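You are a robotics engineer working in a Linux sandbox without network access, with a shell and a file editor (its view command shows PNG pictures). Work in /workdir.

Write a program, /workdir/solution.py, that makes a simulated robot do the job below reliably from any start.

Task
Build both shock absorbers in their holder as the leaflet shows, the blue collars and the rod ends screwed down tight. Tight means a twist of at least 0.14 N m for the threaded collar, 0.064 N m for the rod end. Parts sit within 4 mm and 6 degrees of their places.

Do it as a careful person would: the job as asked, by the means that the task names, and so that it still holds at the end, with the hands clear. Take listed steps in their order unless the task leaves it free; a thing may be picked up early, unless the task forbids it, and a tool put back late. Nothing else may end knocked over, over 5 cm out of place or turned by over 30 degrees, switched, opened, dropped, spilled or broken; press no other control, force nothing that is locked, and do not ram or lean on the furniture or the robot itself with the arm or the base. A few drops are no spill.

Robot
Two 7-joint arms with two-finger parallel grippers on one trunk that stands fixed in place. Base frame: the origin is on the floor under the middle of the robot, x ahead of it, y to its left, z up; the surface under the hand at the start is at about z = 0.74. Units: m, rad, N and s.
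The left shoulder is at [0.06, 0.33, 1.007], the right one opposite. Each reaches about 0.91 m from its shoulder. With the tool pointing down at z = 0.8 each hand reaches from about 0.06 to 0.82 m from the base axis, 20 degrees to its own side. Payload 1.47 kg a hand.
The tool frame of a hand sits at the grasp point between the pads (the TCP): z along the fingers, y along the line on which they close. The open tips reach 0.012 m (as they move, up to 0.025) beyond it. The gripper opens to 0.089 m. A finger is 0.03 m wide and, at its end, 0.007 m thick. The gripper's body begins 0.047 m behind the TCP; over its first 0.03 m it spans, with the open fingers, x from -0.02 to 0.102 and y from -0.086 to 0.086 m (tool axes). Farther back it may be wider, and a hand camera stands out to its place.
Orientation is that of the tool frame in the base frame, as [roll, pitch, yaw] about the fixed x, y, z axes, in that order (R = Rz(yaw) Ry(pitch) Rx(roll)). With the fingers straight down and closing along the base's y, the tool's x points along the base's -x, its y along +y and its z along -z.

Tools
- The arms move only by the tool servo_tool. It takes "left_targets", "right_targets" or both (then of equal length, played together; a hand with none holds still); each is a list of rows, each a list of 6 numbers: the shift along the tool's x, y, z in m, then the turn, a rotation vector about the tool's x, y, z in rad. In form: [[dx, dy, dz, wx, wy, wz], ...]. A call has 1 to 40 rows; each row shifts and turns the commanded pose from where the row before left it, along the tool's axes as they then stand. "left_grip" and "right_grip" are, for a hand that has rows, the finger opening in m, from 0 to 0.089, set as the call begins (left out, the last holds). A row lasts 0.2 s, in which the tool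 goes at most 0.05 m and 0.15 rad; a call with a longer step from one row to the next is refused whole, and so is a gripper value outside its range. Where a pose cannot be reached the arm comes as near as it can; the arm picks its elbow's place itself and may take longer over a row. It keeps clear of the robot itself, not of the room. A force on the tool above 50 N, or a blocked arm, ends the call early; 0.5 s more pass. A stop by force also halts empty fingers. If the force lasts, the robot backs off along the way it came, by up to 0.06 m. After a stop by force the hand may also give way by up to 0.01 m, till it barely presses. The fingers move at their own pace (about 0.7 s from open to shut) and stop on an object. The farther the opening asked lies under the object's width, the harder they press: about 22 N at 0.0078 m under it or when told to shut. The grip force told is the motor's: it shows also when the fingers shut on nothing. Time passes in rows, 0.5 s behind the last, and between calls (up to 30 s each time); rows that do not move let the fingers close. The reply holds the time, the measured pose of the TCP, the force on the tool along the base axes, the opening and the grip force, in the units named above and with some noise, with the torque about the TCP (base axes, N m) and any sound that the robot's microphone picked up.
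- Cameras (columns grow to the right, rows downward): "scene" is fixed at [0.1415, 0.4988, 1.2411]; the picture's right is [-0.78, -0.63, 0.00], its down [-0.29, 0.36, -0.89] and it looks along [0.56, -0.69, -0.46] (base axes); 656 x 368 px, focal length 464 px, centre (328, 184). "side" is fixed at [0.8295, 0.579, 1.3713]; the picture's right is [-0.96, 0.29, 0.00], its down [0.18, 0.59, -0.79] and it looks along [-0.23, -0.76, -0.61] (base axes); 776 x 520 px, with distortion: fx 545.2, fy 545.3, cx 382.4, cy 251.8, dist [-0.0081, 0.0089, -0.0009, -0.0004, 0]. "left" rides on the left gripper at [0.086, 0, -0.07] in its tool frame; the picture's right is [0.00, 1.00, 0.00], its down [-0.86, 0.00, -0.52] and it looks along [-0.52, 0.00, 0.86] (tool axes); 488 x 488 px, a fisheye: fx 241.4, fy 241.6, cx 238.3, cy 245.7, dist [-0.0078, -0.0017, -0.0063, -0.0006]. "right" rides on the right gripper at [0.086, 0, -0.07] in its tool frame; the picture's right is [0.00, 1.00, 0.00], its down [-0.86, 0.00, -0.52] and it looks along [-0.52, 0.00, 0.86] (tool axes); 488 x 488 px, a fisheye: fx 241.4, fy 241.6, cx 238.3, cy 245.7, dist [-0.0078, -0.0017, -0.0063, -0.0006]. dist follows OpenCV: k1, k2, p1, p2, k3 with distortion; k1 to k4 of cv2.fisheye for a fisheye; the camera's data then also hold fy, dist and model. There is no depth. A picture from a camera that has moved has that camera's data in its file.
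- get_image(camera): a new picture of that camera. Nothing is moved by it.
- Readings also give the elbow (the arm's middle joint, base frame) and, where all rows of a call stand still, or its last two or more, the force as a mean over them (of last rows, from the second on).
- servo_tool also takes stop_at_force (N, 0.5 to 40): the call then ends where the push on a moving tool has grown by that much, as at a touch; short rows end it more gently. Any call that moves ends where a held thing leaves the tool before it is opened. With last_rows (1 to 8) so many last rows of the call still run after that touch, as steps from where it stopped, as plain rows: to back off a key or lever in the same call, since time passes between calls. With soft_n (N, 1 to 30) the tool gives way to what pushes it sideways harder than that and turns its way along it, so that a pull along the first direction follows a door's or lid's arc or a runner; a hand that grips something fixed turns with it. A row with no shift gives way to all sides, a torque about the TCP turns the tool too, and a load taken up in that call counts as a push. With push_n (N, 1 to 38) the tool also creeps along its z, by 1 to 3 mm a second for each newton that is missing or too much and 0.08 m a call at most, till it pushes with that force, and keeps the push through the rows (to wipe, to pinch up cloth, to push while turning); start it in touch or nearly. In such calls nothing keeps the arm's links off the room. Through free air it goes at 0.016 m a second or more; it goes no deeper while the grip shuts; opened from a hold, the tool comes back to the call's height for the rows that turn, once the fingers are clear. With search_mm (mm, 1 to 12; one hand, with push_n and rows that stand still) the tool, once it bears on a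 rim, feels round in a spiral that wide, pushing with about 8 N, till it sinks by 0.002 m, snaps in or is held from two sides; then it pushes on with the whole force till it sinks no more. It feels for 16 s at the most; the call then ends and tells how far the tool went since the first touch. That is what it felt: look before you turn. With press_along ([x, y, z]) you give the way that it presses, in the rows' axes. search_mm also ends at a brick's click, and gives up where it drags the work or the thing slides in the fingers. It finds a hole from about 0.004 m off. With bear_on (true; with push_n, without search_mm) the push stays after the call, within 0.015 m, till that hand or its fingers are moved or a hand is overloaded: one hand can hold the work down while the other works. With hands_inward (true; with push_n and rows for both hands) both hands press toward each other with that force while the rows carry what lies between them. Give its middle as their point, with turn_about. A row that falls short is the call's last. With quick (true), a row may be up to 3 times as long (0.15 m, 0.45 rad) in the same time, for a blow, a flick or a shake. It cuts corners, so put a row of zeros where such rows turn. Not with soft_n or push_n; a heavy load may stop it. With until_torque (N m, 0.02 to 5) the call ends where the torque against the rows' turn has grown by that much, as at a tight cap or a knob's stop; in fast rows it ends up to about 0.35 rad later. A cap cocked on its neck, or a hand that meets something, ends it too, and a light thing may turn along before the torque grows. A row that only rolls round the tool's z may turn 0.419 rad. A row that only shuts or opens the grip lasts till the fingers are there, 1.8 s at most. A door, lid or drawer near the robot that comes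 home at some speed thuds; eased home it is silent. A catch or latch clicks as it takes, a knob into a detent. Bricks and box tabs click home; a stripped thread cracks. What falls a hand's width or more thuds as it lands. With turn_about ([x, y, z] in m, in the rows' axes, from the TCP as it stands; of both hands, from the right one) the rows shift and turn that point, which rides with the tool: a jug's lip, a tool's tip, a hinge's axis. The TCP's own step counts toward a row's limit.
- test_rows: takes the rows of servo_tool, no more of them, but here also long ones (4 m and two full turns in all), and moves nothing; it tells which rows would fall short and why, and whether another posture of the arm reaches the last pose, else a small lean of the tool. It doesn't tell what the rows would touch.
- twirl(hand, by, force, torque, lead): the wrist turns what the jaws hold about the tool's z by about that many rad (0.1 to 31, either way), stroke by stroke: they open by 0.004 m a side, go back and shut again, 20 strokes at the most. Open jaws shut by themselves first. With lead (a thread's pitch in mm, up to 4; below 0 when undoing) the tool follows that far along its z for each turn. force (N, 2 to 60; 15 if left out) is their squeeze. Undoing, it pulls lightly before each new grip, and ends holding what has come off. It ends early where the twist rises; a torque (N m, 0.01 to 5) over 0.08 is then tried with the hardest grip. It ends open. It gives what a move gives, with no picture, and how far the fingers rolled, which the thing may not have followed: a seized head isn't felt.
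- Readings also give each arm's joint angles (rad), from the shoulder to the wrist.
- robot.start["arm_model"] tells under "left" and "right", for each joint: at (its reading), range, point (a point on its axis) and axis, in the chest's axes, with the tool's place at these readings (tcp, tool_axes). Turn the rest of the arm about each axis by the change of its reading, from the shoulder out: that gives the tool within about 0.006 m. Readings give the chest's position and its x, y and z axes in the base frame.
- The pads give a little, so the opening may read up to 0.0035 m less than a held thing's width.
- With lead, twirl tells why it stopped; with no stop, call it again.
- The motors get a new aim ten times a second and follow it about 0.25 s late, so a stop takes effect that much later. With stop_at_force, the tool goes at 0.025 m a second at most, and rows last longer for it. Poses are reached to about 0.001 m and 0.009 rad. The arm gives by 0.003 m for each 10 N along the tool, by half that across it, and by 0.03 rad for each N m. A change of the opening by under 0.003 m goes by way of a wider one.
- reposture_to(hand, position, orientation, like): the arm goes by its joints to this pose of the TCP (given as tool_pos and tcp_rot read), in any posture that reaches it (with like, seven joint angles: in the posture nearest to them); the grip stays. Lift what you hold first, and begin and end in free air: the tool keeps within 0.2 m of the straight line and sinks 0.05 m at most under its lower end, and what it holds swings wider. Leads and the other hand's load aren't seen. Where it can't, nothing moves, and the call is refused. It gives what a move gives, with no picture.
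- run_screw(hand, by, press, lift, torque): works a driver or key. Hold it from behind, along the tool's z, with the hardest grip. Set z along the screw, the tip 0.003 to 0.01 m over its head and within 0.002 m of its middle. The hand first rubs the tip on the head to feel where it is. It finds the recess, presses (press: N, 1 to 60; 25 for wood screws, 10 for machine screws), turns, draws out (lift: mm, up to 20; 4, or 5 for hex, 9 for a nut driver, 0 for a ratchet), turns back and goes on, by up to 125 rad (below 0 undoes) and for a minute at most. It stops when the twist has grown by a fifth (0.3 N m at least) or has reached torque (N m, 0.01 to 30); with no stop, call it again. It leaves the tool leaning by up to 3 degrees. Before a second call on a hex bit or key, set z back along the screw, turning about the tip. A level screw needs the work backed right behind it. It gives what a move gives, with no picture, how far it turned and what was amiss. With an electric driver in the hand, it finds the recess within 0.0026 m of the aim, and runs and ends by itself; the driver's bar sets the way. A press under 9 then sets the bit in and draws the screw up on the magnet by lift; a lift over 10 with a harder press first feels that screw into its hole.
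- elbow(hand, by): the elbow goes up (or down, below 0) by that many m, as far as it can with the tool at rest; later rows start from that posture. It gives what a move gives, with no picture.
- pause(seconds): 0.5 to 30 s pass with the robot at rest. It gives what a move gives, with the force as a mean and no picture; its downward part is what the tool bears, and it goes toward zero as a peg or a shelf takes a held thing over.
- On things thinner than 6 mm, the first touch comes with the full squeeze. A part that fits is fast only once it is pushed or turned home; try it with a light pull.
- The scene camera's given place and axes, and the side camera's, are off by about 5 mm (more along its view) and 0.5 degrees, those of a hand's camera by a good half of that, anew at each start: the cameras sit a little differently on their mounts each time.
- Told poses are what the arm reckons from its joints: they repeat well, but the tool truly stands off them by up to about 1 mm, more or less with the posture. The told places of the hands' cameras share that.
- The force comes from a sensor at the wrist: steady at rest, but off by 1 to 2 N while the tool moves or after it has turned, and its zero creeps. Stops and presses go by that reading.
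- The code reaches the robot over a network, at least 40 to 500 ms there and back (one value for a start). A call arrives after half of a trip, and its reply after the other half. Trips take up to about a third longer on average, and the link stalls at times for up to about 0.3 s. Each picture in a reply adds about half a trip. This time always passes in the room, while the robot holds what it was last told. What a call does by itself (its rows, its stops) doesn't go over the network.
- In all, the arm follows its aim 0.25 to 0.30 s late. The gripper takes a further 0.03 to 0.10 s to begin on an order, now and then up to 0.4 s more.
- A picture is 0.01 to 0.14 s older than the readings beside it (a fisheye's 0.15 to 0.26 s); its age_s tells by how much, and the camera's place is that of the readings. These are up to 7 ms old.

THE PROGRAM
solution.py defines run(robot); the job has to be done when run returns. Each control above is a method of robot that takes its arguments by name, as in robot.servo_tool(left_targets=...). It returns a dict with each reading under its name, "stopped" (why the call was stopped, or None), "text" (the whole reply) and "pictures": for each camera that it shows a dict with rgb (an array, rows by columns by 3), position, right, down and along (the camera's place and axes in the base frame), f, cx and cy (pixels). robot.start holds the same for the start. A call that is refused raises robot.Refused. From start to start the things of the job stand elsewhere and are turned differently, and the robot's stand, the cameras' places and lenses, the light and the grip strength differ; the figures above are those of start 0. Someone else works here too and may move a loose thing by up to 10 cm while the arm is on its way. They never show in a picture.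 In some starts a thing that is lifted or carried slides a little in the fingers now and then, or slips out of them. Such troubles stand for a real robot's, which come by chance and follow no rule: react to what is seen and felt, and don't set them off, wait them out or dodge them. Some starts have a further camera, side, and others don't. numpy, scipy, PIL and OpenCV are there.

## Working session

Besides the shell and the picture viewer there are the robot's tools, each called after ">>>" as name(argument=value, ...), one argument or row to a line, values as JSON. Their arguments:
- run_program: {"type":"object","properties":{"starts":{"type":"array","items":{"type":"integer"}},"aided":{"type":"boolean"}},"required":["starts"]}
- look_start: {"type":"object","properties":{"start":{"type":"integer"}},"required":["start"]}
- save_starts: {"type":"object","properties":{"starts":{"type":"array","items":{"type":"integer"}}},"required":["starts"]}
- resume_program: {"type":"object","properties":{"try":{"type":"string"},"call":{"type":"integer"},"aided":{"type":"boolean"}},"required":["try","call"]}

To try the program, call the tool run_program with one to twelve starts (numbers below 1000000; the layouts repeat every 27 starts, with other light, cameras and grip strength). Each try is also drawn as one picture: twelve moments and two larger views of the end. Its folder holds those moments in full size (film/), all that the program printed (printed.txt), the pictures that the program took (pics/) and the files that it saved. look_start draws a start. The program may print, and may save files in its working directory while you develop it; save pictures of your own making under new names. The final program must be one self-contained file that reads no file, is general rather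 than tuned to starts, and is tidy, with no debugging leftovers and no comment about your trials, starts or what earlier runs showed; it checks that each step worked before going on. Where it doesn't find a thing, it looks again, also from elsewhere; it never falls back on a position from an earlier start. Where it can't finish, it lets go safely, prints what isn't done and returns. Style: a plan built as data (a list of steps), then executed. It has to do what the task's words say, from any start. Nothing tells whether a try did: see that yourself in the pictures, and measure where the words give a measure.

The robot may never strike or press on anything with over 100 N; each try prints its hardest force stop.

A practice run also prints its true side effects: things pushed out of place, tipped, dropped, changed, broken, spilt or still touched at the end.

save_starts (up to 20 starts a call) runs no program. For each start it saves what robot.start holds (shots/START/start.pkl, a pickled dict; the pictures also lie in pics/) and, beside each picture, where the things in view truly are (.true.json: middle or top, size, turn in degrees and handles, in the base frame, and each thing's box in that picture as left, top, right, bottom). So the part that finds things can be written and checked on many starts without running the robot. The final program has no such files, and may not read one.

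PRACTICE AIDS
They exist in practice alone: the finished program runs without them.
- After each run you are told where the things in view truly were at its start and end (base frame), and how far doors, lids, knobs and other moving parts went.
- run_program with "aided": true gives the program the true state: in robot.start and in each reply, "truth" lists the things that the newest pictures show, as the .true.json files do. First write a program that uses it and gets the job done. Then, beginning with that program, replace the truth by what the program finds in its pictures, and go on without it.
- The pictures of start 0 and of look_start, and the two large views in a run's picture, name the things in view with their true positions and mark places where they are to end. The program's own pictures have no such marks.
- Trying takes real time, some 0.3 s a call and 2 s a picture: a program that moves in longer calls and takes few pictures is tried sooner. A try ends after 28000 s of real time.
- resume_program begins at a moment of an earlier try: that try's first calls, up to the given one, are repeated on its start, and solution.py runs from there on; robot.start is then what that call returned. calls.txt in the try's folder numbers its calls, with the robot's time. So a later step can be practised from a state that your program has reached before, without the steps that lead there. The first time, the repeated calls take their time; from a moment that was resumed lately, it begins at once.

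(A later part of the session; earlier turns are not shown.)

```bash
cd /workdir; cat src/a_head.py src/b_parts.py src/c_vision.py
```

```text
"""Builds two shock absorbers in their holder, in the order of the leaflet.

The hand cameras find the holder and the parts. A body is passed from one hand to the other
to stand it up; the other parts are gripped with the hand leaning, so that the rod passes
between the palm and the camera. Lengths are in metres unless multiplied by MM.
"""
from dataclasses import dataclass, field, replace
from functools import lru_cache, partial
from itertools import islice, product
from operator import itemgetter

import cv2
import numpy as np
from scipy import ndimage
from scipy.optimize import least_squares
from scipy.spatial.distance import cdist
from scipy.spatial.transform import Rotation

MM = 0.001
DEG = np.pi / 180
X, Y, Z = np.eye(3)
TABLE = 0.74
HANDS = ("left", "right")
first = itemgetter(0)


class Trouble(Exception):
    """A step did not work out."""


# ---------------------------------------------------------------- geometry

def unit(vectors):
    return vectors / (np.linalg.norm(vectors, axis=-1, keepdims=True) + 1e-12)


def frame(position=(0, 0, 0), rotation=None):
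    """A pose as a 4x4 matrix."""
    pose = np.eye(4)
    pose[:3, 3] = position
    if rotation is not None:
        pose[:3, :3] = rotation
    return pose


def turn(vector):
    return Rotation.from_rotvec(vector).as_matrix()


def rotvec(rotation):
    return Rotation.from_matrix(rotation).as_rotvec()


def angle_between(a, b):
    return np.linalg.norm(rotvec(a[:3, :3].T @ b[:3, :3]))


def inverse(pose):
    return frame(-pose[:3, 3] @ pose[:3, :3], pose[:3, :3].T)


def apply(pose, points):
    return np.asarray(points) @ pose[:3, :3].T + pose[:3, 3]


def shifted(pose, by):
    return frame(by) @ pose


def at_least(pose, height):
    """The pose, raised if need be to a height over the table."""
    return shifted(pose, max(0.0, TABLE + height - pose[2, 3]) * Z)


def swung(pose, centre, vector):
    """The pose turned by a rotation vector about a point."""
    return frame(centre, turn(vector)) @ frame(-np.asarray(centre)) @ pose


def between(start, end, stride, sweep, least=1):
    """Evenly spaced poses after start up to end, at most stride (m) and sweep (rad) apart."""
    shift = end[:3, 3] - start[:3, 3]
    spin = rotvec(end[:3, :3] @ start[:3, :3].T)
    count = int(np.ceil(max(np.linalg.norm(shift) / stride, np.linalg.norm(spin) / sweep, least) - 1e-6))
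    return [frame(start[:3, 3] + shift * k / count, turn(spin * k / count) @ start[:3, :3])
            for k in range(1, count + 1)]


def heading(vector):
    return np.arctan2(vector[1], vector[0])


def level(angle):
    return np.stack([np.cos(angle), np.sin(angle), 0.0 * angle], -1)


def wrapped(angle, period=2 * np.pi):
    return (angle + period / 2) % period - period / 2


def apart(a, b):
    """Distance seen from above."""
    return np.hypot(a[0] - b[0], a[1] - b[1])


def attitude(azimuth, lean):
    """Tool axes with the camera toward the azimuth and the fingers leaning that way."""
    return turn(azimuth * Z) @ turn(-lean * Y) @ np.diag([1.0, -1.0, -1.0])


def tip_reach(opening):
    """How far the fingertips stand beyond the TCP; they swing on 55 mm links."""
    return np.sqrt(0.055 ** 2 - (opening / 2 - 0.009) ** 2) - 0.0298


# ---------------------------------------------------------------- the parts

@dataclass(frozen=True, eq=False)
class Drum:
    """A cylinder or prism of a part, in mm, and the tone in which it stands out in a picture."""
    tone: str
    radius: float
    foot: float
    top: float
    bore: float = 0.0
    flats: int = 0
    place: np.ndarray = field(default_factory=frame)


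@dataclass(frozen=True, eq=False)
class Kind:
    """A sort of part, with its origin in the middle of its foot and z along its axis.

    lies are its poses at rest: first the usual one, then flat on the table, then any others.
    width is what the fingers span, between narrowest and widest; grip_at is the height of their tips over the foot.
    entry and seat are the foot's heights over the table where it meets the shock and where it rests.
    face is what to fit in a close look, if not the drums.
    """
    name: str
    tone: str
    drums: tuple
    lies: tuple
    face: tuple
    width: float
    narrowest: float
    widest: float
    height: float
    grip_at: float
    entry: float
    seat: float

    def spans(self, in_tool):
        """The least and the most that the fingers may span when they hold the part in this pose."""
        if abs(in_tool[1, 2]) < 0.2:
            return self.narrowest, self.widest
        return min(0.7 * self.height, self.narrowest), np.hypot(self.height, self.widest)


def kind_in_mm(name, drums, lies, face=None, **sizes):
    tone = next(drum.tone for drum in drums if drum.tone)
    return Kind(name, tone, drums, lies, face or drums, **{key: size * MM for key, size in sizes.items()})


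def lying(axis_height, middle, slant=0):
    return frame(axis_height * MM * Z, turn(-slant * DEG * Y) @ np.array([Z, -Y, X]).T) @ frame(-middle * MM * Z)


UPRIGHT = frame()
CAP = Drum("blue", 13.9, 13, 25)
TUBE = Drum("glossy", 12, 25, 78.5)
NUT = Drum("blue", 7, 81, 88.2, flats=6)
NUT_FACE = Drum("blue", 7, 88.1, 88.2, flats=6)
ROD = Drum("glossy", 2.9, 88.2, 133)
ROD_TIP = Drum("bright", 2.2, 133, 134)
CUP_UNDERSIDE = [Drum("glossy", 16.8, 7.9, 8), Drum("glossy", 11.7, 12.9, 13, bore=4.2)]
BODY_EYE = Drum("", 7, -4, 4, place=frame(7 * MM * Z, turn(90 * DEG * Y)))
BALL_EYE = Drum("black", 9, -4, 4, place=frame(24 * MM * Z, turn(90 * DEG * Y)))

BODY = kind_in_mm("shock body", [BODY_EYE, CAP, TUBE, NUT, ROD, ROD_TIP],
                  [lying(22, 19), lying(13.5, 19), lying(13.5, 19, 12), lying(24, 19, -6)],
                  width=24, narrowest=21, widest=29, height=134, grip_at=55, entry=20, seat=5)
COLLAR = kind_in_mm("threaded collar", [Drum("blue", 16.7, 0, 9, bore=12.8)], [UPRIGHT, lying(17, 4.5)],
                    [Drum("blue", 16.8, 8.9, 9, bore=12.1)],
                    width=34, narrowest=30, widest=36.5, height=9, grip_at=1, entry=86, seat=35.5)
SPACER = kind_in_mm("preload spacer", [Drum("metal", 16.7, 0, 8, bore=12.5)], [UPRIGHT, lying(16.5, 4)],
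                    [Drum("glossy", 16.8, 7.9, 8, bore=12.7)],
                    width=33, narrowest=29, widest=36, height=8, grip_at=1, entry=86, seat=40.3)
BUMP = kind_in_mm("bump stop", [Drum("", 2.8, 0, 0), Drum("yellow", 7.9, 0, 12), Drum("", 2.8, 12, 12)],
                  [UPRIGHT, lying(7.6, 6)],
                  width=15.3, narrowest=13.3, widest=18, height=12, grip_at=1.5, entry=139, seat=93)
SPRING = kind_in_mm("coil spring", [Drum("red", 15.3, 0, 75, bore=13.1)],
                    [UPRIGHT, lying(15.3, 37), lying(27, 37, 20), lying(37, 37, 45)],
                    width=31, narrowest=27, widest=34, height=75, grip_at=48, entry=86, seat=48.3)
CUP = kind_in_mm("spring cup", [Drum("", 12, 0, 5), Drum("dark", 16.5, 5, 13)], [UPRIGHT, lying(16.5, 9)],
                 [Drum("glossy", 16.8, 12.9, 13, bore=3.4)],
                 width=33, narrowest=29, widest=36, height=13, grip_at=5.5, entry=139, seat=118.3)
ROD_END = kind_in_mm("rod end", [Drum("black", 6.3, 0, 16), BALL_EYE],
                     [UPRIGHT, lying(6.3, 16, -8), lying(8, 16, 6) @ frame(rotation=turn(90 * DEG * Z))],
                     width=12.6, narrowest=5.5, widest=21, height=33, grip_at=6, entry=139, seat=138)

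PLATE = np.array([60, 160, 4]) * MM
REST = np.array([64, 38, 3]) * MM
ON_REST = lying(22, 53)
REST_POSTS = [(x, y, 24 if abs(y) > 10 else 10) for x in (-22, 22) for y in range(-15, 16, 6)]
SOCKET = Drum("", 18, 0, 28)
SOCKET_OFFSET = 42 * MM
LEAFLET_HALF, LEAFLET_SLOPE = 0.21, turn(30 * DEG * Y) @ Z


# ---------------------------------------------------------------- pictures

TONES = {"blue": (-1, 0, 1), "yellow": (0.5, 0.5, -1), "red": (1, -1, 0), "black": (-0.2, -0.6, -0.2),
         "dark": (0.4, -1.1, -0.3), "bright": (0.4, 0.3, 0.3), "metal": (0.8, 0, 0.2), "plate": (1, -0.8, 0)}
MAT_COLOUR = np.array([86, 125, 108])
LAYERS = {"blue": [0], "yellow": [1], "red": [2], "black": [3], "dark": [3, 4], "metal": [5], "plate": [6]}


class View:
    """A fisheye picture with the place of its camera, corrected by how it sits on its mount."""

    def __init__(self, picture, tool, mount, balance, opening):
        self.raw = np.asarray(picture["rgb"], np.float32)
        self.focal = np.array([picture["f"], picture.get("fy", picture["f"])])
        self.centre = np.array([picture["cx"], picture["cy"]])
        self.dist = np.asarray(picture["dist"], float)
        axes = np.stack([picture[key] for key in ("right", "down", "along")], 1)
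        self.told = frame(picture["position"], Rotation.from_matrix(axes).as_matrix())
        self.tool = tool
        self.remount(mount)
        self.clear = self.unhidden(opening)
        self.rebalance(balance)

    def remount(self, mount):
        self.pose = self.told @ frame(mount[:3], turn(mount[3:]))
        self.eye = self.pose[:3, 3]

    def rebalance(self, balance):
        self.rgb = self.raw * np.float32(balance)
        self.layers = tone_layers(self.rgb, self.clear)

    def project(self, points):
        local = (points - self.eye) @ self.pose[:3, :3]
        off_axis = np.hypot(local[..., 0], local[..., 1]) + 1e-12
        angle = np.arctan2(off_axis, local[..., 2])
        bent = angle * np.polyval([*self.dist[::-1], 1], np.minimum(angle, 1.3) ** 2)
        return local[..., :2] * (bent / off_axis)[..., None] * self.focal + self.centre

    def unhidden(self, opening):
        """1 where the picture shows the room, 0 on the hand itself and outside the lens."""
        mask = np.zeros(self.raw.shape[:2], np.uint8)
        cv2.circle(mask, np.int32(self.centre), int(1.04 * self.focal[0]), 1, -1)
        for box in hand_boxes(opening)[:SEEN_BOXES]:
            pixels = self.project(apply(self.tool, box_points(box, 0.01)))
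            cv2.fillConvexPoly(mask, cv2.convexHull(np.int32(pixels.round())), 0)
        return np.float32(cv2.erode(mask, np.ones((5, 5), np.uint8), borderValue=0))

    def sees(self, points):
        return sample(self.clear, self.project(points)) > 0.99


def ramp(values, none, full):
    return np.clip((values - none) / (full - none), 0, 1)


def disc(radius):
    return cv2.getStructuringElement(cv2.MORPH_ELLIPSE, (2 * round(radius) + 1,) * 2)


def tone_layers(rgb, clear):
    """How much each pixel belongs to each of the LAYERS, from 0 to 1.

    Lightness is weighted so that mat and table come out alike, and taken against its surroundings.
    The gaps between a spring's coils count as red.
    """
    smooth = cv2.GaussianBlur(rgb, (0, 0), 0.7)
    grey = smooth.mean(2) + 5
    red, green, blue = np.moveaxis(smooth, 2, 0) / (3 * grey)
    light = grey * (1 + 2.7 * np.clip(green - red, 0, 0.13))
    unbiased = np.where(clear > 0, np.minimum(light, 255), np.indices(grey.shape).sum(0) % 2 * 255)
    light /= cv2.medianBlur(np.uint8(unbiased), 121) + 1.0
    colours = np.array([ramp(blue - green, 0.06, 0.12), ramp(np.minimum(red, green) - blue, 0.09, 0.17),
                        ramp(red - green - 0.4 * (green - blue), 0.02, 0.09)]) * ramp(grey, 30, 48)
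    plain, pale = 1 - colours.max(0), ramp(red - green, -0.13, 0)
    colours[2] = cv2.morphologyEx(colours[2], cv2.MORPH_CLOSE, disc(8))
    return np.float32(np.dstack([*colours, plain * ramp(light, 0.62, 0.45), plain * ramp(light - 0.2 * pale, 0.68, 0.5),
                                 plain * ramp(light, 1.04, 1.18) * ramp(pale, 0.3, 0.7), pale])) * clear[..., None]


def sample(image, pixels):
    return ndimage.map_coordinates(image, [pixels[..., 1], pixels[..., 0]], order=1)


def peaks(response, offsets, reach):
    """Offset and strength of the best peak in each row, with a liking for near ones."""
    inner = response[:, 1:-1]
    crest = (inner > response[:, :-2]) & (inner >= response[:, 2:]) & (np.abs(offsets[1:-1]) <= reach)
    best = np.argmax(inner * crest * np.exp(-0.5 * (offsets[1:-1] / reach) ** 2), 1)
    rows = np.arange(len(best))
    before, at, after = (response[rows, best + k] for k in range(3))
    fine = np.clip((before - after) / (before - 2 * at + after - 1e-9), -1, 1) * 0.125
    return offsets[best + 1] + fine, at * crest[rows, best]


# ---------------------------------------------------------------- outlines

def drum_outline(drum, eye):
    """Points, tangents and outward directions of a drum's silhouette as seen from the eye."""
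    eye = apply(inverse(drum.place), eye) / MM
    angles = (np.arange(48) + 0.5) * 7.5 * DEG
    facing = angles - wrapped(angles, 2 * np.pi / drum.flats) if drum.flats else angles
    normals, rim = level(facing), level(angles) / np.cos(angles - facing)[:, None]
    pieces = [np.zeros((3, 0, 3))]
    for radius, side in ((drum.radius, 1), (drum.bore, -1))[:2 if drum.bore else 1]:
        wall_seen = side * (normals @ eye - radius) > 0
        for height, end in ((drum.top, 1), (drum.foot, -1)):
            face_seen = end * (eye[2] - height) > 0
            edge = np.full(48, face_seen) if drum.top - drum.foot <= 1 else wall_seen != face_seen
            outward = side * normals if face_seen else 0.2 * side * normals + end * Z
            pieces.append(np.array([rim * radius + height * Z, np.cross(Z, normals), outward])[:, edge])
        if side > 0 and np.hypot(*eye[:2]) > 0.25 * abs(eye[2]) and drum.tone != "red":
            heights = np.arange(drum.foot + 1, drum.top, max(1.2, (drum.top - drum.foot) / 20))[:, None] * Z
            for sign in (1, -1):
                out = level(heading(eye) + sign * np.arccos(min(1, radius / np.hypot(*eye[:2]))))
                pieces.append(np.array(np.broadcast_arrays(rim[np.argmax(rim @ out)] * radius + heights, Z, out)))
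    curve = np.concatenate(pieces, 1) @ drum.place[:3, :3].T
    curve[0] = curve[0] * MM + drum.place[:3, 3]
    return curve


def covers(drum, points, eye, margin, from_behind=False):
    """Which lines of sight pass through the drum, grown by a margin in mm, before they reach the points."""
    points, eye = (apply(inverse(drum.place), where) / MM for where in (points, eye))
    ray = unit(eye - points) + 1e-9
    ends = (np.array([[drum.foot - margin], [drum.top + margin]]) - points[:, 2]) / ray[:, 2]
    entry, last = np.maximum(np.sort(ends, 0), -np.inf if from_behind else 1.0)
    nearest = np.clip(-(points * ray)[:, :2].sum(1) / (ray[:, :2] ** 2).sum(1), entry, last)
    radii = np.linalg.norm(points[:, :2] + np.array([nearest, entry, last])[..., None] * ray[:, :2], axis=2)
    return (last > entry) & (radii[0] < drum.radius + margin) & (radii[1:].max(0) > drum.bore - margin)


def drums_outline(drums):
    """The outline of a set of drums: a function from the eye to pieces (tone, curve)."""
    def outline(eye):
        for drum in drums:
            if drum.tone:
                curve = drum_outline(drum, eye)
                for other in drums:
                    if other is not drum:
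                        curve = curve[:, ~covers(other, curve[0], eye, 0.5, other.tone == drum.tone == "black")]
                yield drum.tone, curve
    return outline


def plate_outline(eye):
    for out, along in ((X, Y), (-X, Y), (Y, X), (-Y, X)):
        half_out, half_along = np.abs(out) @ PLATE / 2, along @ PLATE / 2
        height = PLATE[2] * (0.7 if eye @ out > half_out else 1)
        steps = np.arange(4 * MM - half_along, half_along - 3 * MM, 3 * MM)[:, None]
        yield "plate", np.broadcast_arrays(half_out * out + steps * along + height * Z, along, out)


# ---------------------------------------------------------------- fitting outlines to pictures

def find_edges(view, outline, pose, reach):
    """Model points in sight, their normals in the picture, the edges found there and their weights."""
    found = [np.zeros((0, 8))]
    offsets = np.arange(-reach - 2, reach + 2.01, 0.25)
    for tone, curve in outline(apply(inverse(pose), view.eye)):
        curve = np.asarray(curve) @ pose[:3, :3].T
        curve[0] += pose[:3, 3]
        points, tangents, outward = curve[:, view.sees(curve[0])]
        if len(points) < 3:
            continue
        pixels, ahead, outside = view.project(points + 0.1 * MM * np.array([0 * points, tangents, outward]))
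        normals = unit((ahead - pixels)[:, ::-1] * [1, -1])
        normals *= np.sign(((outside - pixels) * normals).sum(1, keepdims=True))
        rows = pixels[:, None] + offsets[:, None] * normals[:, None]
        colours = cv2.remap(view.rgb, np.float32(rows), None, cv2.INTER_LINEAR)
        fall = -4 * ndimage.gaussian_filter1d(colours, 3, axis=1, order=1, mode="nearest")
        fall = 0.6 * np.linalg.norm(fall, axis=2) if tone == "glossy" else fall @ TONES[tone]
        offset, strength = peaks(fall * sample(view.clear, rows), offsets, reach)
        weight = np.clip(strength / max(np.percentile(strength, 60), 6.0), 0, 1) * (strength > 2.0)
        found.append(np.c_[points, normals, pixels + offset[:, None] * normals, weight])
    table = np.concatenate(found)
    return table[:, :3], table[:, 3:5], table[:, 5:7], table[:, 7]


def freedom(shifts=(), turns=(), about=(0, 0, 0)):
    """The ways in which a pose is in doubt, each scaled by how much; about is taken from its origin."""
    return np.array([[*v, 0, 0, 0] for v in shifts] + [[*np.cross(about, v), *v] for v in turns])


def varied(pose, twist):
    return frame(pose[:3, 3] + twist[:3], turn(twist[3:]) @ pose[:3, :3])


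def edge_equations(view, outline, pose, doubt, reach):
    """A row for each outline point: its weight, by how much it misses its edge, and how each doubt moves it."""
    points, normals, edges, weights = find_edges(view, outline, pose, reach)
    pixels = view.project(points)
    moves = doubt[:, None, :3] + np.cross(doubt[:, None, 3:], points - pose[:3, 3])
    slopes = ((view.project(points + 0.01 * moves) - pixels) * normals).sum(2).T / 0.01
    return np.c_[weights, ((edges - pixels) * normals).sum(1), slopes]


def refine(views, outline, guess, doubt, amounts):
    """Draws the outline onto the nearest edges. Returns the share that lies on edges, and the pose."""
    for reach in (9, 6, 4, 2.5, 2, 1.5):
        pose = varied(guess, amounts @ doubt)
        rows = np.vstack([edge_equations(view, outline, pose, doubt, reach) for view in views])
        if len(rows) < 12:
            return 0.0, pose
        weights, misses, slopes, step = rows[:, 0], rows[:, 1], rows[:, 2:], np.zeros(len(doubt))
        for scale in np.linspace(reach, 0.3 * reach, 5):
            trust = weights / (1 + ((misses - slopes @ step) / scale) ** 2) ** 2
            step = np.linalg.solve((slopes.T * trust) @ slopes + 3 * np.eye(len(doubt)),
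                                   (slopes.T * trust) @ misses - 3 * amounts)
        amounts = amounts + step
    return np.mean((np.abs(misses - slopes @ step) < 1.0) & (weights > 0.25)), varied(guess, amounts @ doubt)


def fit(views, outline, guess, doubt):
    """The best share and pose found from the guess and, unless that is convincing, from all round it."""
    fits = [refine(views, outline, guess, doubt, np.zeros(len(doubt)))]
    if fits[0][0] < 0.78:
        others = [refine(views, outline, guess, doubt, by * way) for way in np.eye(len(doubt)) for by in (-1.5, 1.5)]
        fits += [(share - 0.04, pose) for share, pose in others]
    return max(fits, key=first)


def calibrate(views_by_arm, holder):
    """Finds the holder, each camera's seat on its mount and its colour balance, all from the same views."""
    mount_doubt = np.array([3 * MM] * 3 + [0.3 * DEG] * 3)
    holder_doubt = freedom([0.02 * X, 0.02 * Y, 0.3 * MM * Z], [5 * DEG * Z])

    def assume(amounts):
        for (arm, views), mount in zip(views_by_arm.items(), amounts[4:].reshape(-1, 6)):
            arm.mount = mount * mount_doubt
            for view in views:
                view.remount(arm.mount)
        return varied(holder, amounts[:4] @ holder_doubt)

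    def misses(amounts, pose, matches):
        change = assume(amounts) @ inverse(pose)
        return np.concatenate([np.tile(0.1 * amounts, 100)] + [
            ((view.project(apply(change, points)) - edges) * normals).sum(1) * weights
            for view, (points, normals, edges, weights) in matches])

    amounts = np.zeros(4 + 6 * len(views_by_arm))
    for reach in (10, 5, 2.5, 1.5):
        pose = assume(amounts)
        matches = [(view, find_edges(view, plate_outline, pose, reach))
                   for views in views_by_arm.values() for view in views]
        amounts = least_squares(misses, amounts, args=(pose, matches), loss="cauchy", f_scale=reach / 4).x
    pose = assume(amounts)
    mat = apply(pose, box_points(((-0.12, 0.12), (-0.25, 0.25), (0, 0)), 0.01))
    for arm, views in views_by_arm.items():
        colours = [view.raw[tuple(np.int32(view.project(mat[view.sees(mat)])).T[::-1])] for view in views]
        arm.balance = MAT_COLOUR / np.median(np.concatenate(colours), 0)
        for view in views:
            view.rebalance(arm.balance)
    return pose
```

```bash
cd /workdir; cat src/d_find.py src/e_arm.py
```

```text
# ---------------------------------------------------------------- finding things on the table

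CELL = 2 * MM
CELLS = [0.2, -0.7, TABLE] + CELL * np.dstack([*np.mgrid[:430, :620], np.zeros((430, 620))])
CIRCLE = level(np.arange(24) * 15 * DEG)
SURE = 0.5


@dataclass(eq=False)
class Thing:
    """A loose part, its way of resting and how well the pictures agreed with it.

    strayed tells that it was once lost, regripped that it once sat badly in the fingers,
    and inverted that it is upside down, though posed as if it were not.
    """
    kind: Kind
    pose: np.ndarray
    lie: np.ndarray = field(default_factory=lambda: UPRIGHT)
    score: float = 1.0
    strayed: bool = False
    regripped: bool = False
    inverted: bool = False

    @property
    def middle(self):
        return apply(self.pose, self.kind.height / 2 * Z)

    @property
    def upright(self):
        return self.pose[2, 2] > 0.9

    @property
    def unpropped(self):
        """Its way of resting if nothing held it up."""
        return self.kind.lies[1] if self.kind in (BODY, SPRING) and not self.upright else self.lie

    @property
    def footing(self):
        """The pose of the ground under it."""
        return self.pose @ inverse(self.lie)

    @property
    def as_gripped(self):
        return replace(self.kind, grip_at=MM) if self.inverted else self.kind

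    @property
    def round_from_above(self):
        return self.upright and self.kind is not ROD_END


def sharpness(view, points):
    return (view.eye[2] - TABLE) / np.linalg.norm(points - view.eye, axis=-1) ** 2


def best_views(views, kind, middle):
    """The views that show all of a part, the sharpest first."""
    hull = middle + 0.6 * kind.width * CIRCLE + np.multiply.outer([[1], [-1]], (middle[2] - TABLE) * Z)
    return sorted((view for view in views if view.sees(hull).mean() > 0.9), key=lambda view: -sharpness(view, middle))


def top_view(views, height):
    """The tone layers of a level plane over the table, each the median of its three best views."""
    points = CELLS + height * Z
    layers, merits = [], []
    for view in views + views[:1] * (3 - len(views)):
        pixels = np.float32(view.project(points))
        layers.append(cv2.remap(view.layers, pixels, None, cv2.INTER_LINEAR))
        merits.append((cv2.remap(view.clear, pixels, None, cv2.INTER_LINEAR) > 0.99) * sharpness(view, points))
    order = np.argsort(-np.array(merits), 0)[:3]
    seen = np.take_along_axis(np.array(merits), order, 0)[..., None] > 0
    best = np.take_along_axis(np.array(layers), order[..., None], 0)
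    merged = np.where(seen[2], np.median(best, 0), best[0] * seen[0])
    return {tone: merged[..., channels].mean(2) for tone, channels in LAYERS.items()}


def contrast(layer, shape, band):
    """At each place, how much more of the layer lies inside the shape than in a band around it."""
    around = cv2.dilate(shape, disc(band)) - shape
    kernel = shape / max(shape.sum(), 1) - around / max(around.sum(), 1)
    return np.atleast_3d(cv2.filter2D(layer, -1, kernel, borderType=cv2.BORDER_CONSTANT)).max(2)


def find_holder(view):
    """The pose of the pale plate on the green mat, or None."""
    pale = top_view([view], PLATE[2])["plate"]
    matches = []
    for yaw in np.arange(-20, 21, 5) * DEG:
        plate = (np.abs((CELLS[:91, :111] - CELLS[45, 55]) @ turn(yaw * Z)) < PLATE / 2).all(2)
        scores = contrast(pale, np.float32(plate), 8)
        matches.append((scores.max(), frame(CELLS.reshape(-1, 3)[scores.argmax()], turn(yaw * Z))))
    guess = max(matches, key=first)[1]
    share, pose = fit([view], plate_outline, guess, freedom(5 * MM * np.eye(3), [3 * DEG * Z]))
    return shifted(pose, (TABLE - pose[2, 3]) * Z) if share > 0.65 else None


def find_leaflet(views, holder):
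    """The pose of the leaflet's foot: where both its sides show as edges with plain ground beside them."""
    views = [view for view in views if view.eye[0] > holder[0, 3]]
    edges = [ramp(ndimage.gaussian_gradient_magnitude(np.log(view.rgb.mean(2) + 5), 1.3), 0, 0.03) * view.clear
             for view in views]
    lines = [[side * half * Y + up * LEAFLET_SLOPE for side in (1, -1) for up in np.linspace(0.01, 0.2, 10)]
             for half in (LEAFLET_HALF, LEAFLET_HALF + 7 * MM)]
    pose = holder @ frame(0.16 * X)
    for step, across in ((1.0, 40), (0.25, 8)):
        shifts = 3 * MM * step * np.array(list(product(range(-12, 13), range(-across, across + 1), [0])))
        matches = []
        for yaw in np.arange(-8, 9) * step * DEG:
            turned = pose @ frame(rotation=turn(yaw * Z))
            points = apply(turned, lines)[:, :, None] + shifts
            on, beside = sum(sample(edge, view.project(points)).mean(1) for view, edge in zip(views, edges))
            matches.append((np.max(on - beside), shifted(turned, shifts[np.argmax(on - beside)])))
        pose = max(matches, key=first)[1]
    return pose


def shadow(kind, pose, eye, centre, half):
    """A part's silhouette, cast from the eye on the level plane through the centre, in cells of 1 mm.

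    Bare metal stands out only where it faces the light from above.
    """
    def cast(drum, radius, heights):
        points = apply(pose @ drum.place, MM * np.concatenate([radius * CIRCLE + z * Z for z in heights]))
        points = eye + (points - eye) * (centre[2] - eye[2]) / (points[:, 2:] - eye[2])
        corners = np.int32(16 * (3 * ((points - centre)[:, 1::-1] / MM + half) + 1))
        return cv2.fillConvexPoly(np.zeros((6 * half + 3,) * 2, np.uint8), cv2.convexHull(corners), 255, shift=4)

    def depth(drum):
        return np.linalg.norm(apply(pose @ drum.place, (drum.foot + drum.top) / 2 * MM * Z) - eye)

    shape = 0
    for drum in sorted(kind.drums, key=depth, reverse=True):
        foot = drum.top if drum.tone == "metal" and pose[2, 2] > 0.9 else drum.foot
        solid = cast(drum, drum.radius, [foot, drum.top])
        if drum.bore:
            solid &= ~(cast(drum, drum.bore, [foot]) & cast(drum, drum.bore, [drum.top]))
        shape = shape | solid if drum.tone == kind.tone else shape & ~solid
    return np.float32(cv2.resize(shape, (2 * half + 1,) * 2, interpolation=cv2.INTER_AREA)) / 255


def locate(views, kind, lie, spot, span=25):
    """The part in one way of resting, within span mm of a spot, as its silhouettes fit the best views."""
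    centre = spot + apply(lie, kind.height / 2 * Z)[2] * Z
    views = best_views(views, kind, centre)[:4]
    half = int(0.6 * max(kind.width, kind.height) / MM) + 12
    offsets = MM * np.dstack([*np.mgrid[-half - span:half + span + 1, -half - span:half + span + 1],
                              np.zeros((2 * (half + span) + 1,) * 2)])
    planes = [cv2.remap(view.layers[..., LAYERS[kind.tone]], np.float32(view.project(centre + offsets)),
                        None, cv2.INTER_LINEAR) for view in views]

    def match(yaw, middle):
        pose = frame([*middle[:2], spot[2]], turn(yaw * Z)) @ lie
        scores = [contrast(plane, shadow(kind, pose, view.eye, middle, half), 4)[half:-half, half:-half]
                  for view, plane in zip(views, planes)]
        scores = np.sort(scores, 0)[int(len(views) > 2):].mean(0)
        weights = np.maximum(scores - scores.max() + 0.05, 0).ravel()
        middle = centre + np.average(offsets[half:-half, half:-half].reshape(-1, 3), 0, weights)
        return scores.max(), yaw, middle

    if not views:
        return Thing(kind, frame(spot) @ lie, lie, 0.0)
    step = 2 * np.pi if abs(lie[2, 2]) > 0.9 and kind is not ROD_END else 12 * DEG
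    score, yaw, middle = max((match(yaw, centre) for yaw in np.arange(0, 2 * np.pi - 0.01, step)), key=first)
    for step in (step / 2, step / 4, step / 8):
        score, yaw, middle = max((match(yaw + change, middle) for change in (0, -step, step)), key=first)
    return Thing(kind, frame([*middle[:2], spot[2]], turn(yaw * Z)) @ lie, lie, score)


def identify(views, kind, spot):
    """The part that best explains what lies near a spot. A body may lie aslant, with one end on its rest."""
    thing = max((locate(views, kind, lie, spot) for lie in kind.lies), key=lambda thing: thing.score)
    if kind is SPRING and not thing.upright:
        return locate(views, kind, thing.lie, thing.footing[:3, 3])
    views, footing = best_views(views, kind, thing.middle)[:3], thing.footing
    if kind is BODY and thing.score > SURE and views:
        doubt = freedom(3 * MM * np.eye(3), [4 * DEG * Z, 5 * DEG * thing.pose[:3, 1]], 0.02 * thing.pose[:3, 2])
        thing.pose = fit(views, drums_outline(kind.face), thing.pose, doubt)[1]
        thing.lie = inverse(footing) @ thing.pose
    return thing


def convinces(views, thing):
    """Whether a part stands out well or, if it is a faint ring, at least shows both its rims in two views."""
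    if thing.kind is not SPACER or not 0.5 * SURE < thing.score < SURE:
        return thing.score >= SURE
    shares = [fit([view], drums_outline(SPACER.face), thing.pose, freedom([2 * MM * X, 2 * MM * Y]))[0]
              for view in best_views(views, SPACER, thing.middle)[:3]]
    return sum(share > 0.75 for share in shares) >= 2


def likely_spots(layer, kind, count):
    """Where the top view shows a blob of about the part's size."""
    radius = np.hypot(*np.mgrid[-12:13, -12:13]) * CELL
    bore = kind.drums[0].bore * MM if kind.height < kind.width else 0
    scores = contrast(layer, np.float32((radius >= bore) & (radius < kind.width / 2)), 3)
    tops = (scores == ndimage.maximum_filter(scores, 21)) & (scores > 0.12)
    return CELLS[tops][np.argsort(-scores[tops])[:count]]


# ---------------------------------------------------------------- the hand's shape

FULL_OPENING = 0.089
SEEN_BOXES = 9
LINK_RADIUS, ELBOW_BULGE, WRIST_BULGE = 0.055, 0.075, 0.02


def hand_boxes(opening):
    """Boxes (x, y and z spans, tool axes) that cover the hand; its camera sees the first ones."""
    half, tip = opening / 2, tip_reach(opening)
    finger = [((-0.015, 0.015), (half, half + 0.007), (tip - 0.012, tip)),
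              ((-0.015, 0.015), (half, half + 0.014), (tip - 0.040, tip - 0.012)),
              ((-0.014, 0.014), (half, half + 0.022), (-0.047, tip - 0.040)),
              ((-0.007, 0.007), (half + 0.02, 0.057 + 0.66 * half), (-0.07, tip - 0.052))]
    mirrored = [(x, (-y[1], -y[0]), z) for x, y, z in finger]
    return finger + mirrored + [((-0.024, 0.031), (-0.053, 0.053), (-0.082, -0.047)),
                                ((-0.038, 0.038), (-0.055, 0.055), (-0.200, -0.082)),
                                ((-0.056, -0.03), (-0.018, 0.018), (-0.122, -0.082)),
                                ((0.072, 0.112), (-0.016, 0.016), (-0.100, -0.064))]


def box_points(box, spacing):
    """Points on the faces of a box."""
    axes = [np.linspace(low, high, int(np.ceil((high - low) / spacing)) + 1) for low, high in box]
    grid = np.stack(np.meshgrid(*axes, indexing="ij"), -1)
    face = np.ones(grid.shape[:3], bool)
    face[1:-1, 1:-1, 1:-1] = False
    return grid[face]


@lru_cache(maxsize=None)
def hand_points(opening_mm):
    boxes = hand_boxes(opening_mm * MM)
    return np.concatenate([box_points(box, 0.005 if box[2][1] > 0 else 0.012) for box in boxes])


def lowest(pose, opening):
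    """The height of the lowest point of the hand and the wrist."""
    return min(apply(pose, hand_points(round(opening / MM)))[:, 2].min(), apply(pose, -0.2 * Z)[2] - 1.3 * LINK_RADIUS)


# ---------------------------------------------------------------- the arms

LEVERS = np.array([0.7, 0.7, 0.5, 0.5, 0.3, 0.3, 0.12])
SEARCH_PATTERN = np.vstack([np.zeros(3), CIRCLE[::8], CIRCLE[4::8], 3 ** 0.5 * CIRCLE[2::4]])


class Chain:
    """Kinematics of one arm."""

    def __init__(self, start, hand):
        model = start["arm_model"][hand]
        chest = frame(start["chest position"], np.transpose(start["chest axes"]))
        self.home = np.array(model["at"])
        self.low, self.high = np.array(model["range"]).T
        self.points = apply(chest, model["point"])
        self.axes = unit(np.array(model["axis"]) @ chest[:3, :3].T)
        self.tool = chest @ frame(model["tcp"], Rotation.from_matrix(np.transpose(model["tool_axes"])).as_matrix())
        self.cross = np.cross(np.eye(3), self.axes[:, None])
        self.shoulder = self.points[0]

    def forward(self, joints):
        """The tool's pose and each joint's point and axis."""
        change = (joints - self.home)[:, None, None]
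        turns = np.eye(3) + np.sin(change) * self.cross + (1 - np.cos(change)) * self.cross @ self.cross
        rotation, shift = np.eye(3), np.zeros(3)
        points, axes = np.empty((7, 3)), np.empty((7, 3))
        for i in range(7):
            points[i], axes[i] = rotation @ self.points[i] + shift, rotation @ self.axes[i]
            rotation = rotation @ turns[i]
            shift = points[i] - rotation @ self.points[i]
        return frame(shift, rotation) @ self.tool, points, axes

    def follow(self, joints, goal, rounds=8, shoulder_turn=None):
        """The joints that reach the goal by the least change, or else with the first one as given; or None."""
        for i in range(rounds):
            pose, points, axes = self.forward(joints)
            error = np.r_[goal[:3, 3] - pose[:3, 3], 0.3 * rotvec(goal[:3, :3] @ pose[:3, :3].T)]
            slopes = np.r_[np.cross(axes, pose[:3, 3] - points).T, 0.3 * axes.T]
            wish = np.zeros(7)
            if shoulder_turn is not None and i < 0.7 * rounds:
                wish[0] = 1.6 * (shoulder_turn - joints[0])
            step = wish + slopes.T @ np.linalg.solve(slopes @ slopes.T + 1e-4 * np.eye(6), error - slopes @ wish)
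            if np.linalg.norm(error) < 0.3 * MM and np.abs(step).max() < 0.01:
                return joints
            joints = np.clip(joints + step / max(1, np.abs(step).max() / 0.4), self.low + 0.08, self.high - 0.08)
        return None

    def posture(self, goal):
        """Joints for the goal with the elbow up and tucked in and the wrist well bent, or None."""
        wrist = apply(goal, -0.247 * Z) - self.shoulder
        if not 0.25 < np.linalg.norm(wrist) < 0.725:
            return None
        side, sense = np.sign(self.shoulder[1]), np.sign(self.axes[0, 2])
        tuck = side * np.clip(0.15 + side * heading(wrist), 0, 0.18) * ramp(np.hypot(*wrist[:2]), 0.36, 0.48)
        joints = np.array([sense * heading(wrist), 0.2, 0, 1.6, 0, 1.2, 0])
        pose, _, axes = self.forward(joints)
        roll = np.arctan2(np.cross(pose[:3, 1], goal[:3, 1]) @ axes[6], pose[:3, 1] @ goal[:3, 1])
        joints[6] = np.clip(roll, -2.9, 2.9)
        joints = self.follow(joints, goal, rounds=40, shoulder_turn=joints[0] - sense * tuck)
        if joints is None or not 0.5 < joints[3] < 2.7 or joints[5] < 0.3 or abs(joints[4]) > 1.9:
            return None
        return joints if abs(joints[6]) < 2.85 else None

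    def track(self, joints, way):
        """The joints along straight lines through the poses, as the arm follows them, or None."""
        course, start = [joints], self.forward(joints)[0]
        for end in way:
            for pose in between(start, end, 0.03, 0.15):
                course.append(self.follow(course[-1], pose))
                if course[-1] is None:
                    return None
            start = end
        return course

    def sweep(self, start, end):
        """Joints at even steps from one posture to another."""
        return np.linspace(start, end, int(np.abs((end - start) * LEVERS).max() / 0.025) + 3)[1:]


class Link:
    """Calls to the robot, and its latest readings."""

    def __init__(self, robot):
        self.robot = robot
        self.readings = dict(robot.start)

    def __call__(self, control, **arguments):
        try:
            reply = getattr(self.robot, control)(**arguments)
        except self.robot.Refused as refusal:
            raise Trouble(f"{control} was refused: {refusal}") from refusal
        self.readings.update(reply)
        return reply


class Arm:
    """One arm with its gripper and camera.

    aim is the pose that it was last told to take; held is the part in its fingers, posed in tool axes.
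    """

    def __init__(self, link, hand):
        self.link, self.hand = link, hand
        self.side = 1 if hand == "left" else -1
        self.chain = Chain(link.readings, hand)
        self.aim = self.pose
        self.mount = np.zeros(6)
        self.balance = 150 / np.percentile(link.readings["pictures"][hand]["rgb"], 85, axis=(0, 1))
        self.held = None
        self.parking = frame([0.38, 0.36 * self.side, 1.02], attitude(0.0, 0.0))
        self.perch = frame([0.47, 0.2 * self.side, 1.06], attitude(0.0, 0.0))

    def reading(self, name):
        return np.array(self.link.readings[f"{self.hand}_{name}"], float)

    @property
    def pose(self):
        return frame(self.reading("tool_pos"), Rotation.from_euler("xyz", self.reading("tcp_rot")).as_matrix())

    @property
    def joints(self):
        return self.reading("joint angles")

    @property
    def opening(self):
        return float(self.reading("gripper_width"))

    @property
    def force(self):
        return self.reading("wrist_force")

    def torque(self, about):
        return self.reading("wrist_torque") + np.cross(self.pose[:3, 3] - about, self.force)

    @property
    def lag(self):
        return np.linalg.norm((self.pose - self.aim)[:3, 3])

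    @property
    def parked(self):
        return np.abs(self.pose - self.parking).max() < 0.03

    def row_to(self, pose):
        """Advances the aim to the pose by one row, rounded as the robot rounds it."""
        step = inverse(self.aim) @ pose
        row = np.r_[step[:3, 3], rotvec(step[:3, :3])].round(4)
        self.aim = self.aim @ frame(row[:3], turn(row[3:]))
        return row.tolist()

    def glide(self, *way, stride=0.015, sweep=0.14, grip=None, rest=0, **options):
        """Goes through the poses in straight lines. Returns why it was stopped, or None."""
        poses, joints = [self.aim], self.joints
        for goal in way:
            for pose in between(poses[-1], goal, stride, sweep):
                after = self.chain.follow(joints, pose)
                after = joints if after is None else after
                poses += between(poses[-1], pose, stride, sweep, max(1, np.abs(after - joints).max() / 0.15))
                joints = after
        poses += [poses[-1]] * rest
        if grip is not None:
            options[f"{self.hand}_grip"] = float(np.clip(grip, 0, FULL_OPENING))
        for begin in range(0, len(poses) - 1, 40):
            batch = poses[begin:begin + 41]
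            rows = [self.row_to(pose) for pose in batch[1:]]
            stopped = self.link("servo_tool", **{f"{self.hand}_targets": rows}, **options)["stopped"]
            if stopped and "measured one" in stopped:
                self.aim = self.pose
            elif stopped:
                line = unit(batch[-1][:3, 3] - batch[0][:3, 3])
                self.aim = shifted(self.aim, line * (line @ (self.pose - self.aim)[:3, 3]))
            if self.lag > 10 * MM or angle_between(self.aim, self.pose) > 0.03:
                self.aim = self.pose
            self.check_hold()
            if stopped:
                return stopped
        return None

    def check_hold(self):
        if self.held and self.opening < min(self.held.kind.spans(self.held.pose)):
            name, self.held = self.held.kind.name, None
            raise Trouble(f"the {name} has slipped out of the {self.hand} hand")

    def move(self, *way, **options):
        """Like glide, through air that ought to be free."""
        stopped = self.glide(*way, **options)
        if not stopped and 1.5 * MM < self.lag < 10 * MM:
            self.aim = self.pose
            stopped = self.glide(way[-1])
        if stopped or np.linalg.norm((self.pose - way[-1])[:3, 3]) > 5 * MM:
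            raise Trouble(f"the {self.hand} hand did not get there: {stopped or 'it fell short'}")

    def feel(self, by, force, stride=1.5 * MM):
        """Shifts until something pushes back. Returns whether something did."""
        return bool(self.glide(shifted(self.aim, by), stride=stride, stop_at_force=force))

    def grip(self, opening):
        self.glide(grip=opening, rest=1)

    def release(self):
        self.held = None
        self.grip(self.opening + 12 * MM)

    @property
    def load(self):
        """The pose of the held part."""
        return self.pose @ self.held.pose

    def nudges(self, axis, spacing):
        """Brings the held part over an axis and then, time after time, over points around it."""
        foot = (self.load + self.aim @ self.held.pose)[:3, 3] / 2
        start = shifted(self.aim, np.r_[(axis - foot)[:2], 0])
        for nudge in spacing * SEARCH_PATTERN:
            self.move(at_least(self.aim, start[2, 3] - TABLE), shifted(start, nudge), stride=5 * MM)
            yield axis + nudge

    def rise(self, height):
        if self.aim[2, 3] < TABLE + height - 2 * MM:
            self.move(at_least(self.aim, height))

    def swing(self, goal, joints=None, splits=3):
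        """Goes to the goal by the joints, ending in its usual posture. A wide swing is made in halves."""
        joints = self.chain.posture(goal) if joints is None else joints
        angles = Rotation.from_matrix(goal[:3, :3]).as_euler("xyz")
        try:
            stopped = self.link("reposture_to", hand=self.hand, position=goal[:3, 3].tolist(),
                                orientation=angles.tolist(), like=joints.tolist())["stopped"]
        except Trouble:
            if not splits:
                raise
            halfway = (self.joints + joints) / 2
            self.swing(self.chain.forward(halfway)[0], halfway, splits - 1)
            self.swing(goal, joints, splits - 1)
            return
        self.aim = self.pose if stopped else goal
        self.check_hold()
        if stopped:
            raise Trouble(f"the {self.hand} arm was stopped: {stopped}")

    def twirl(self, angle, pitch, torque):
        """Screws on what is between the fingers. Returns whether the twist rose to the torque."""
        stopped = self.link("twirl", hand=self.hand, by=angle, lead=pitch / MM, torque=torque)["stopped"]
        self.aim = self.pose
        return "torque asked for" in (stopped or "")

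    def look(self):
        picture = self.link("get_image", camera=self.hand)["pictures"][self.hand]
        return View(picture, self.pose, self.mount, self.balance, self.opening)
```

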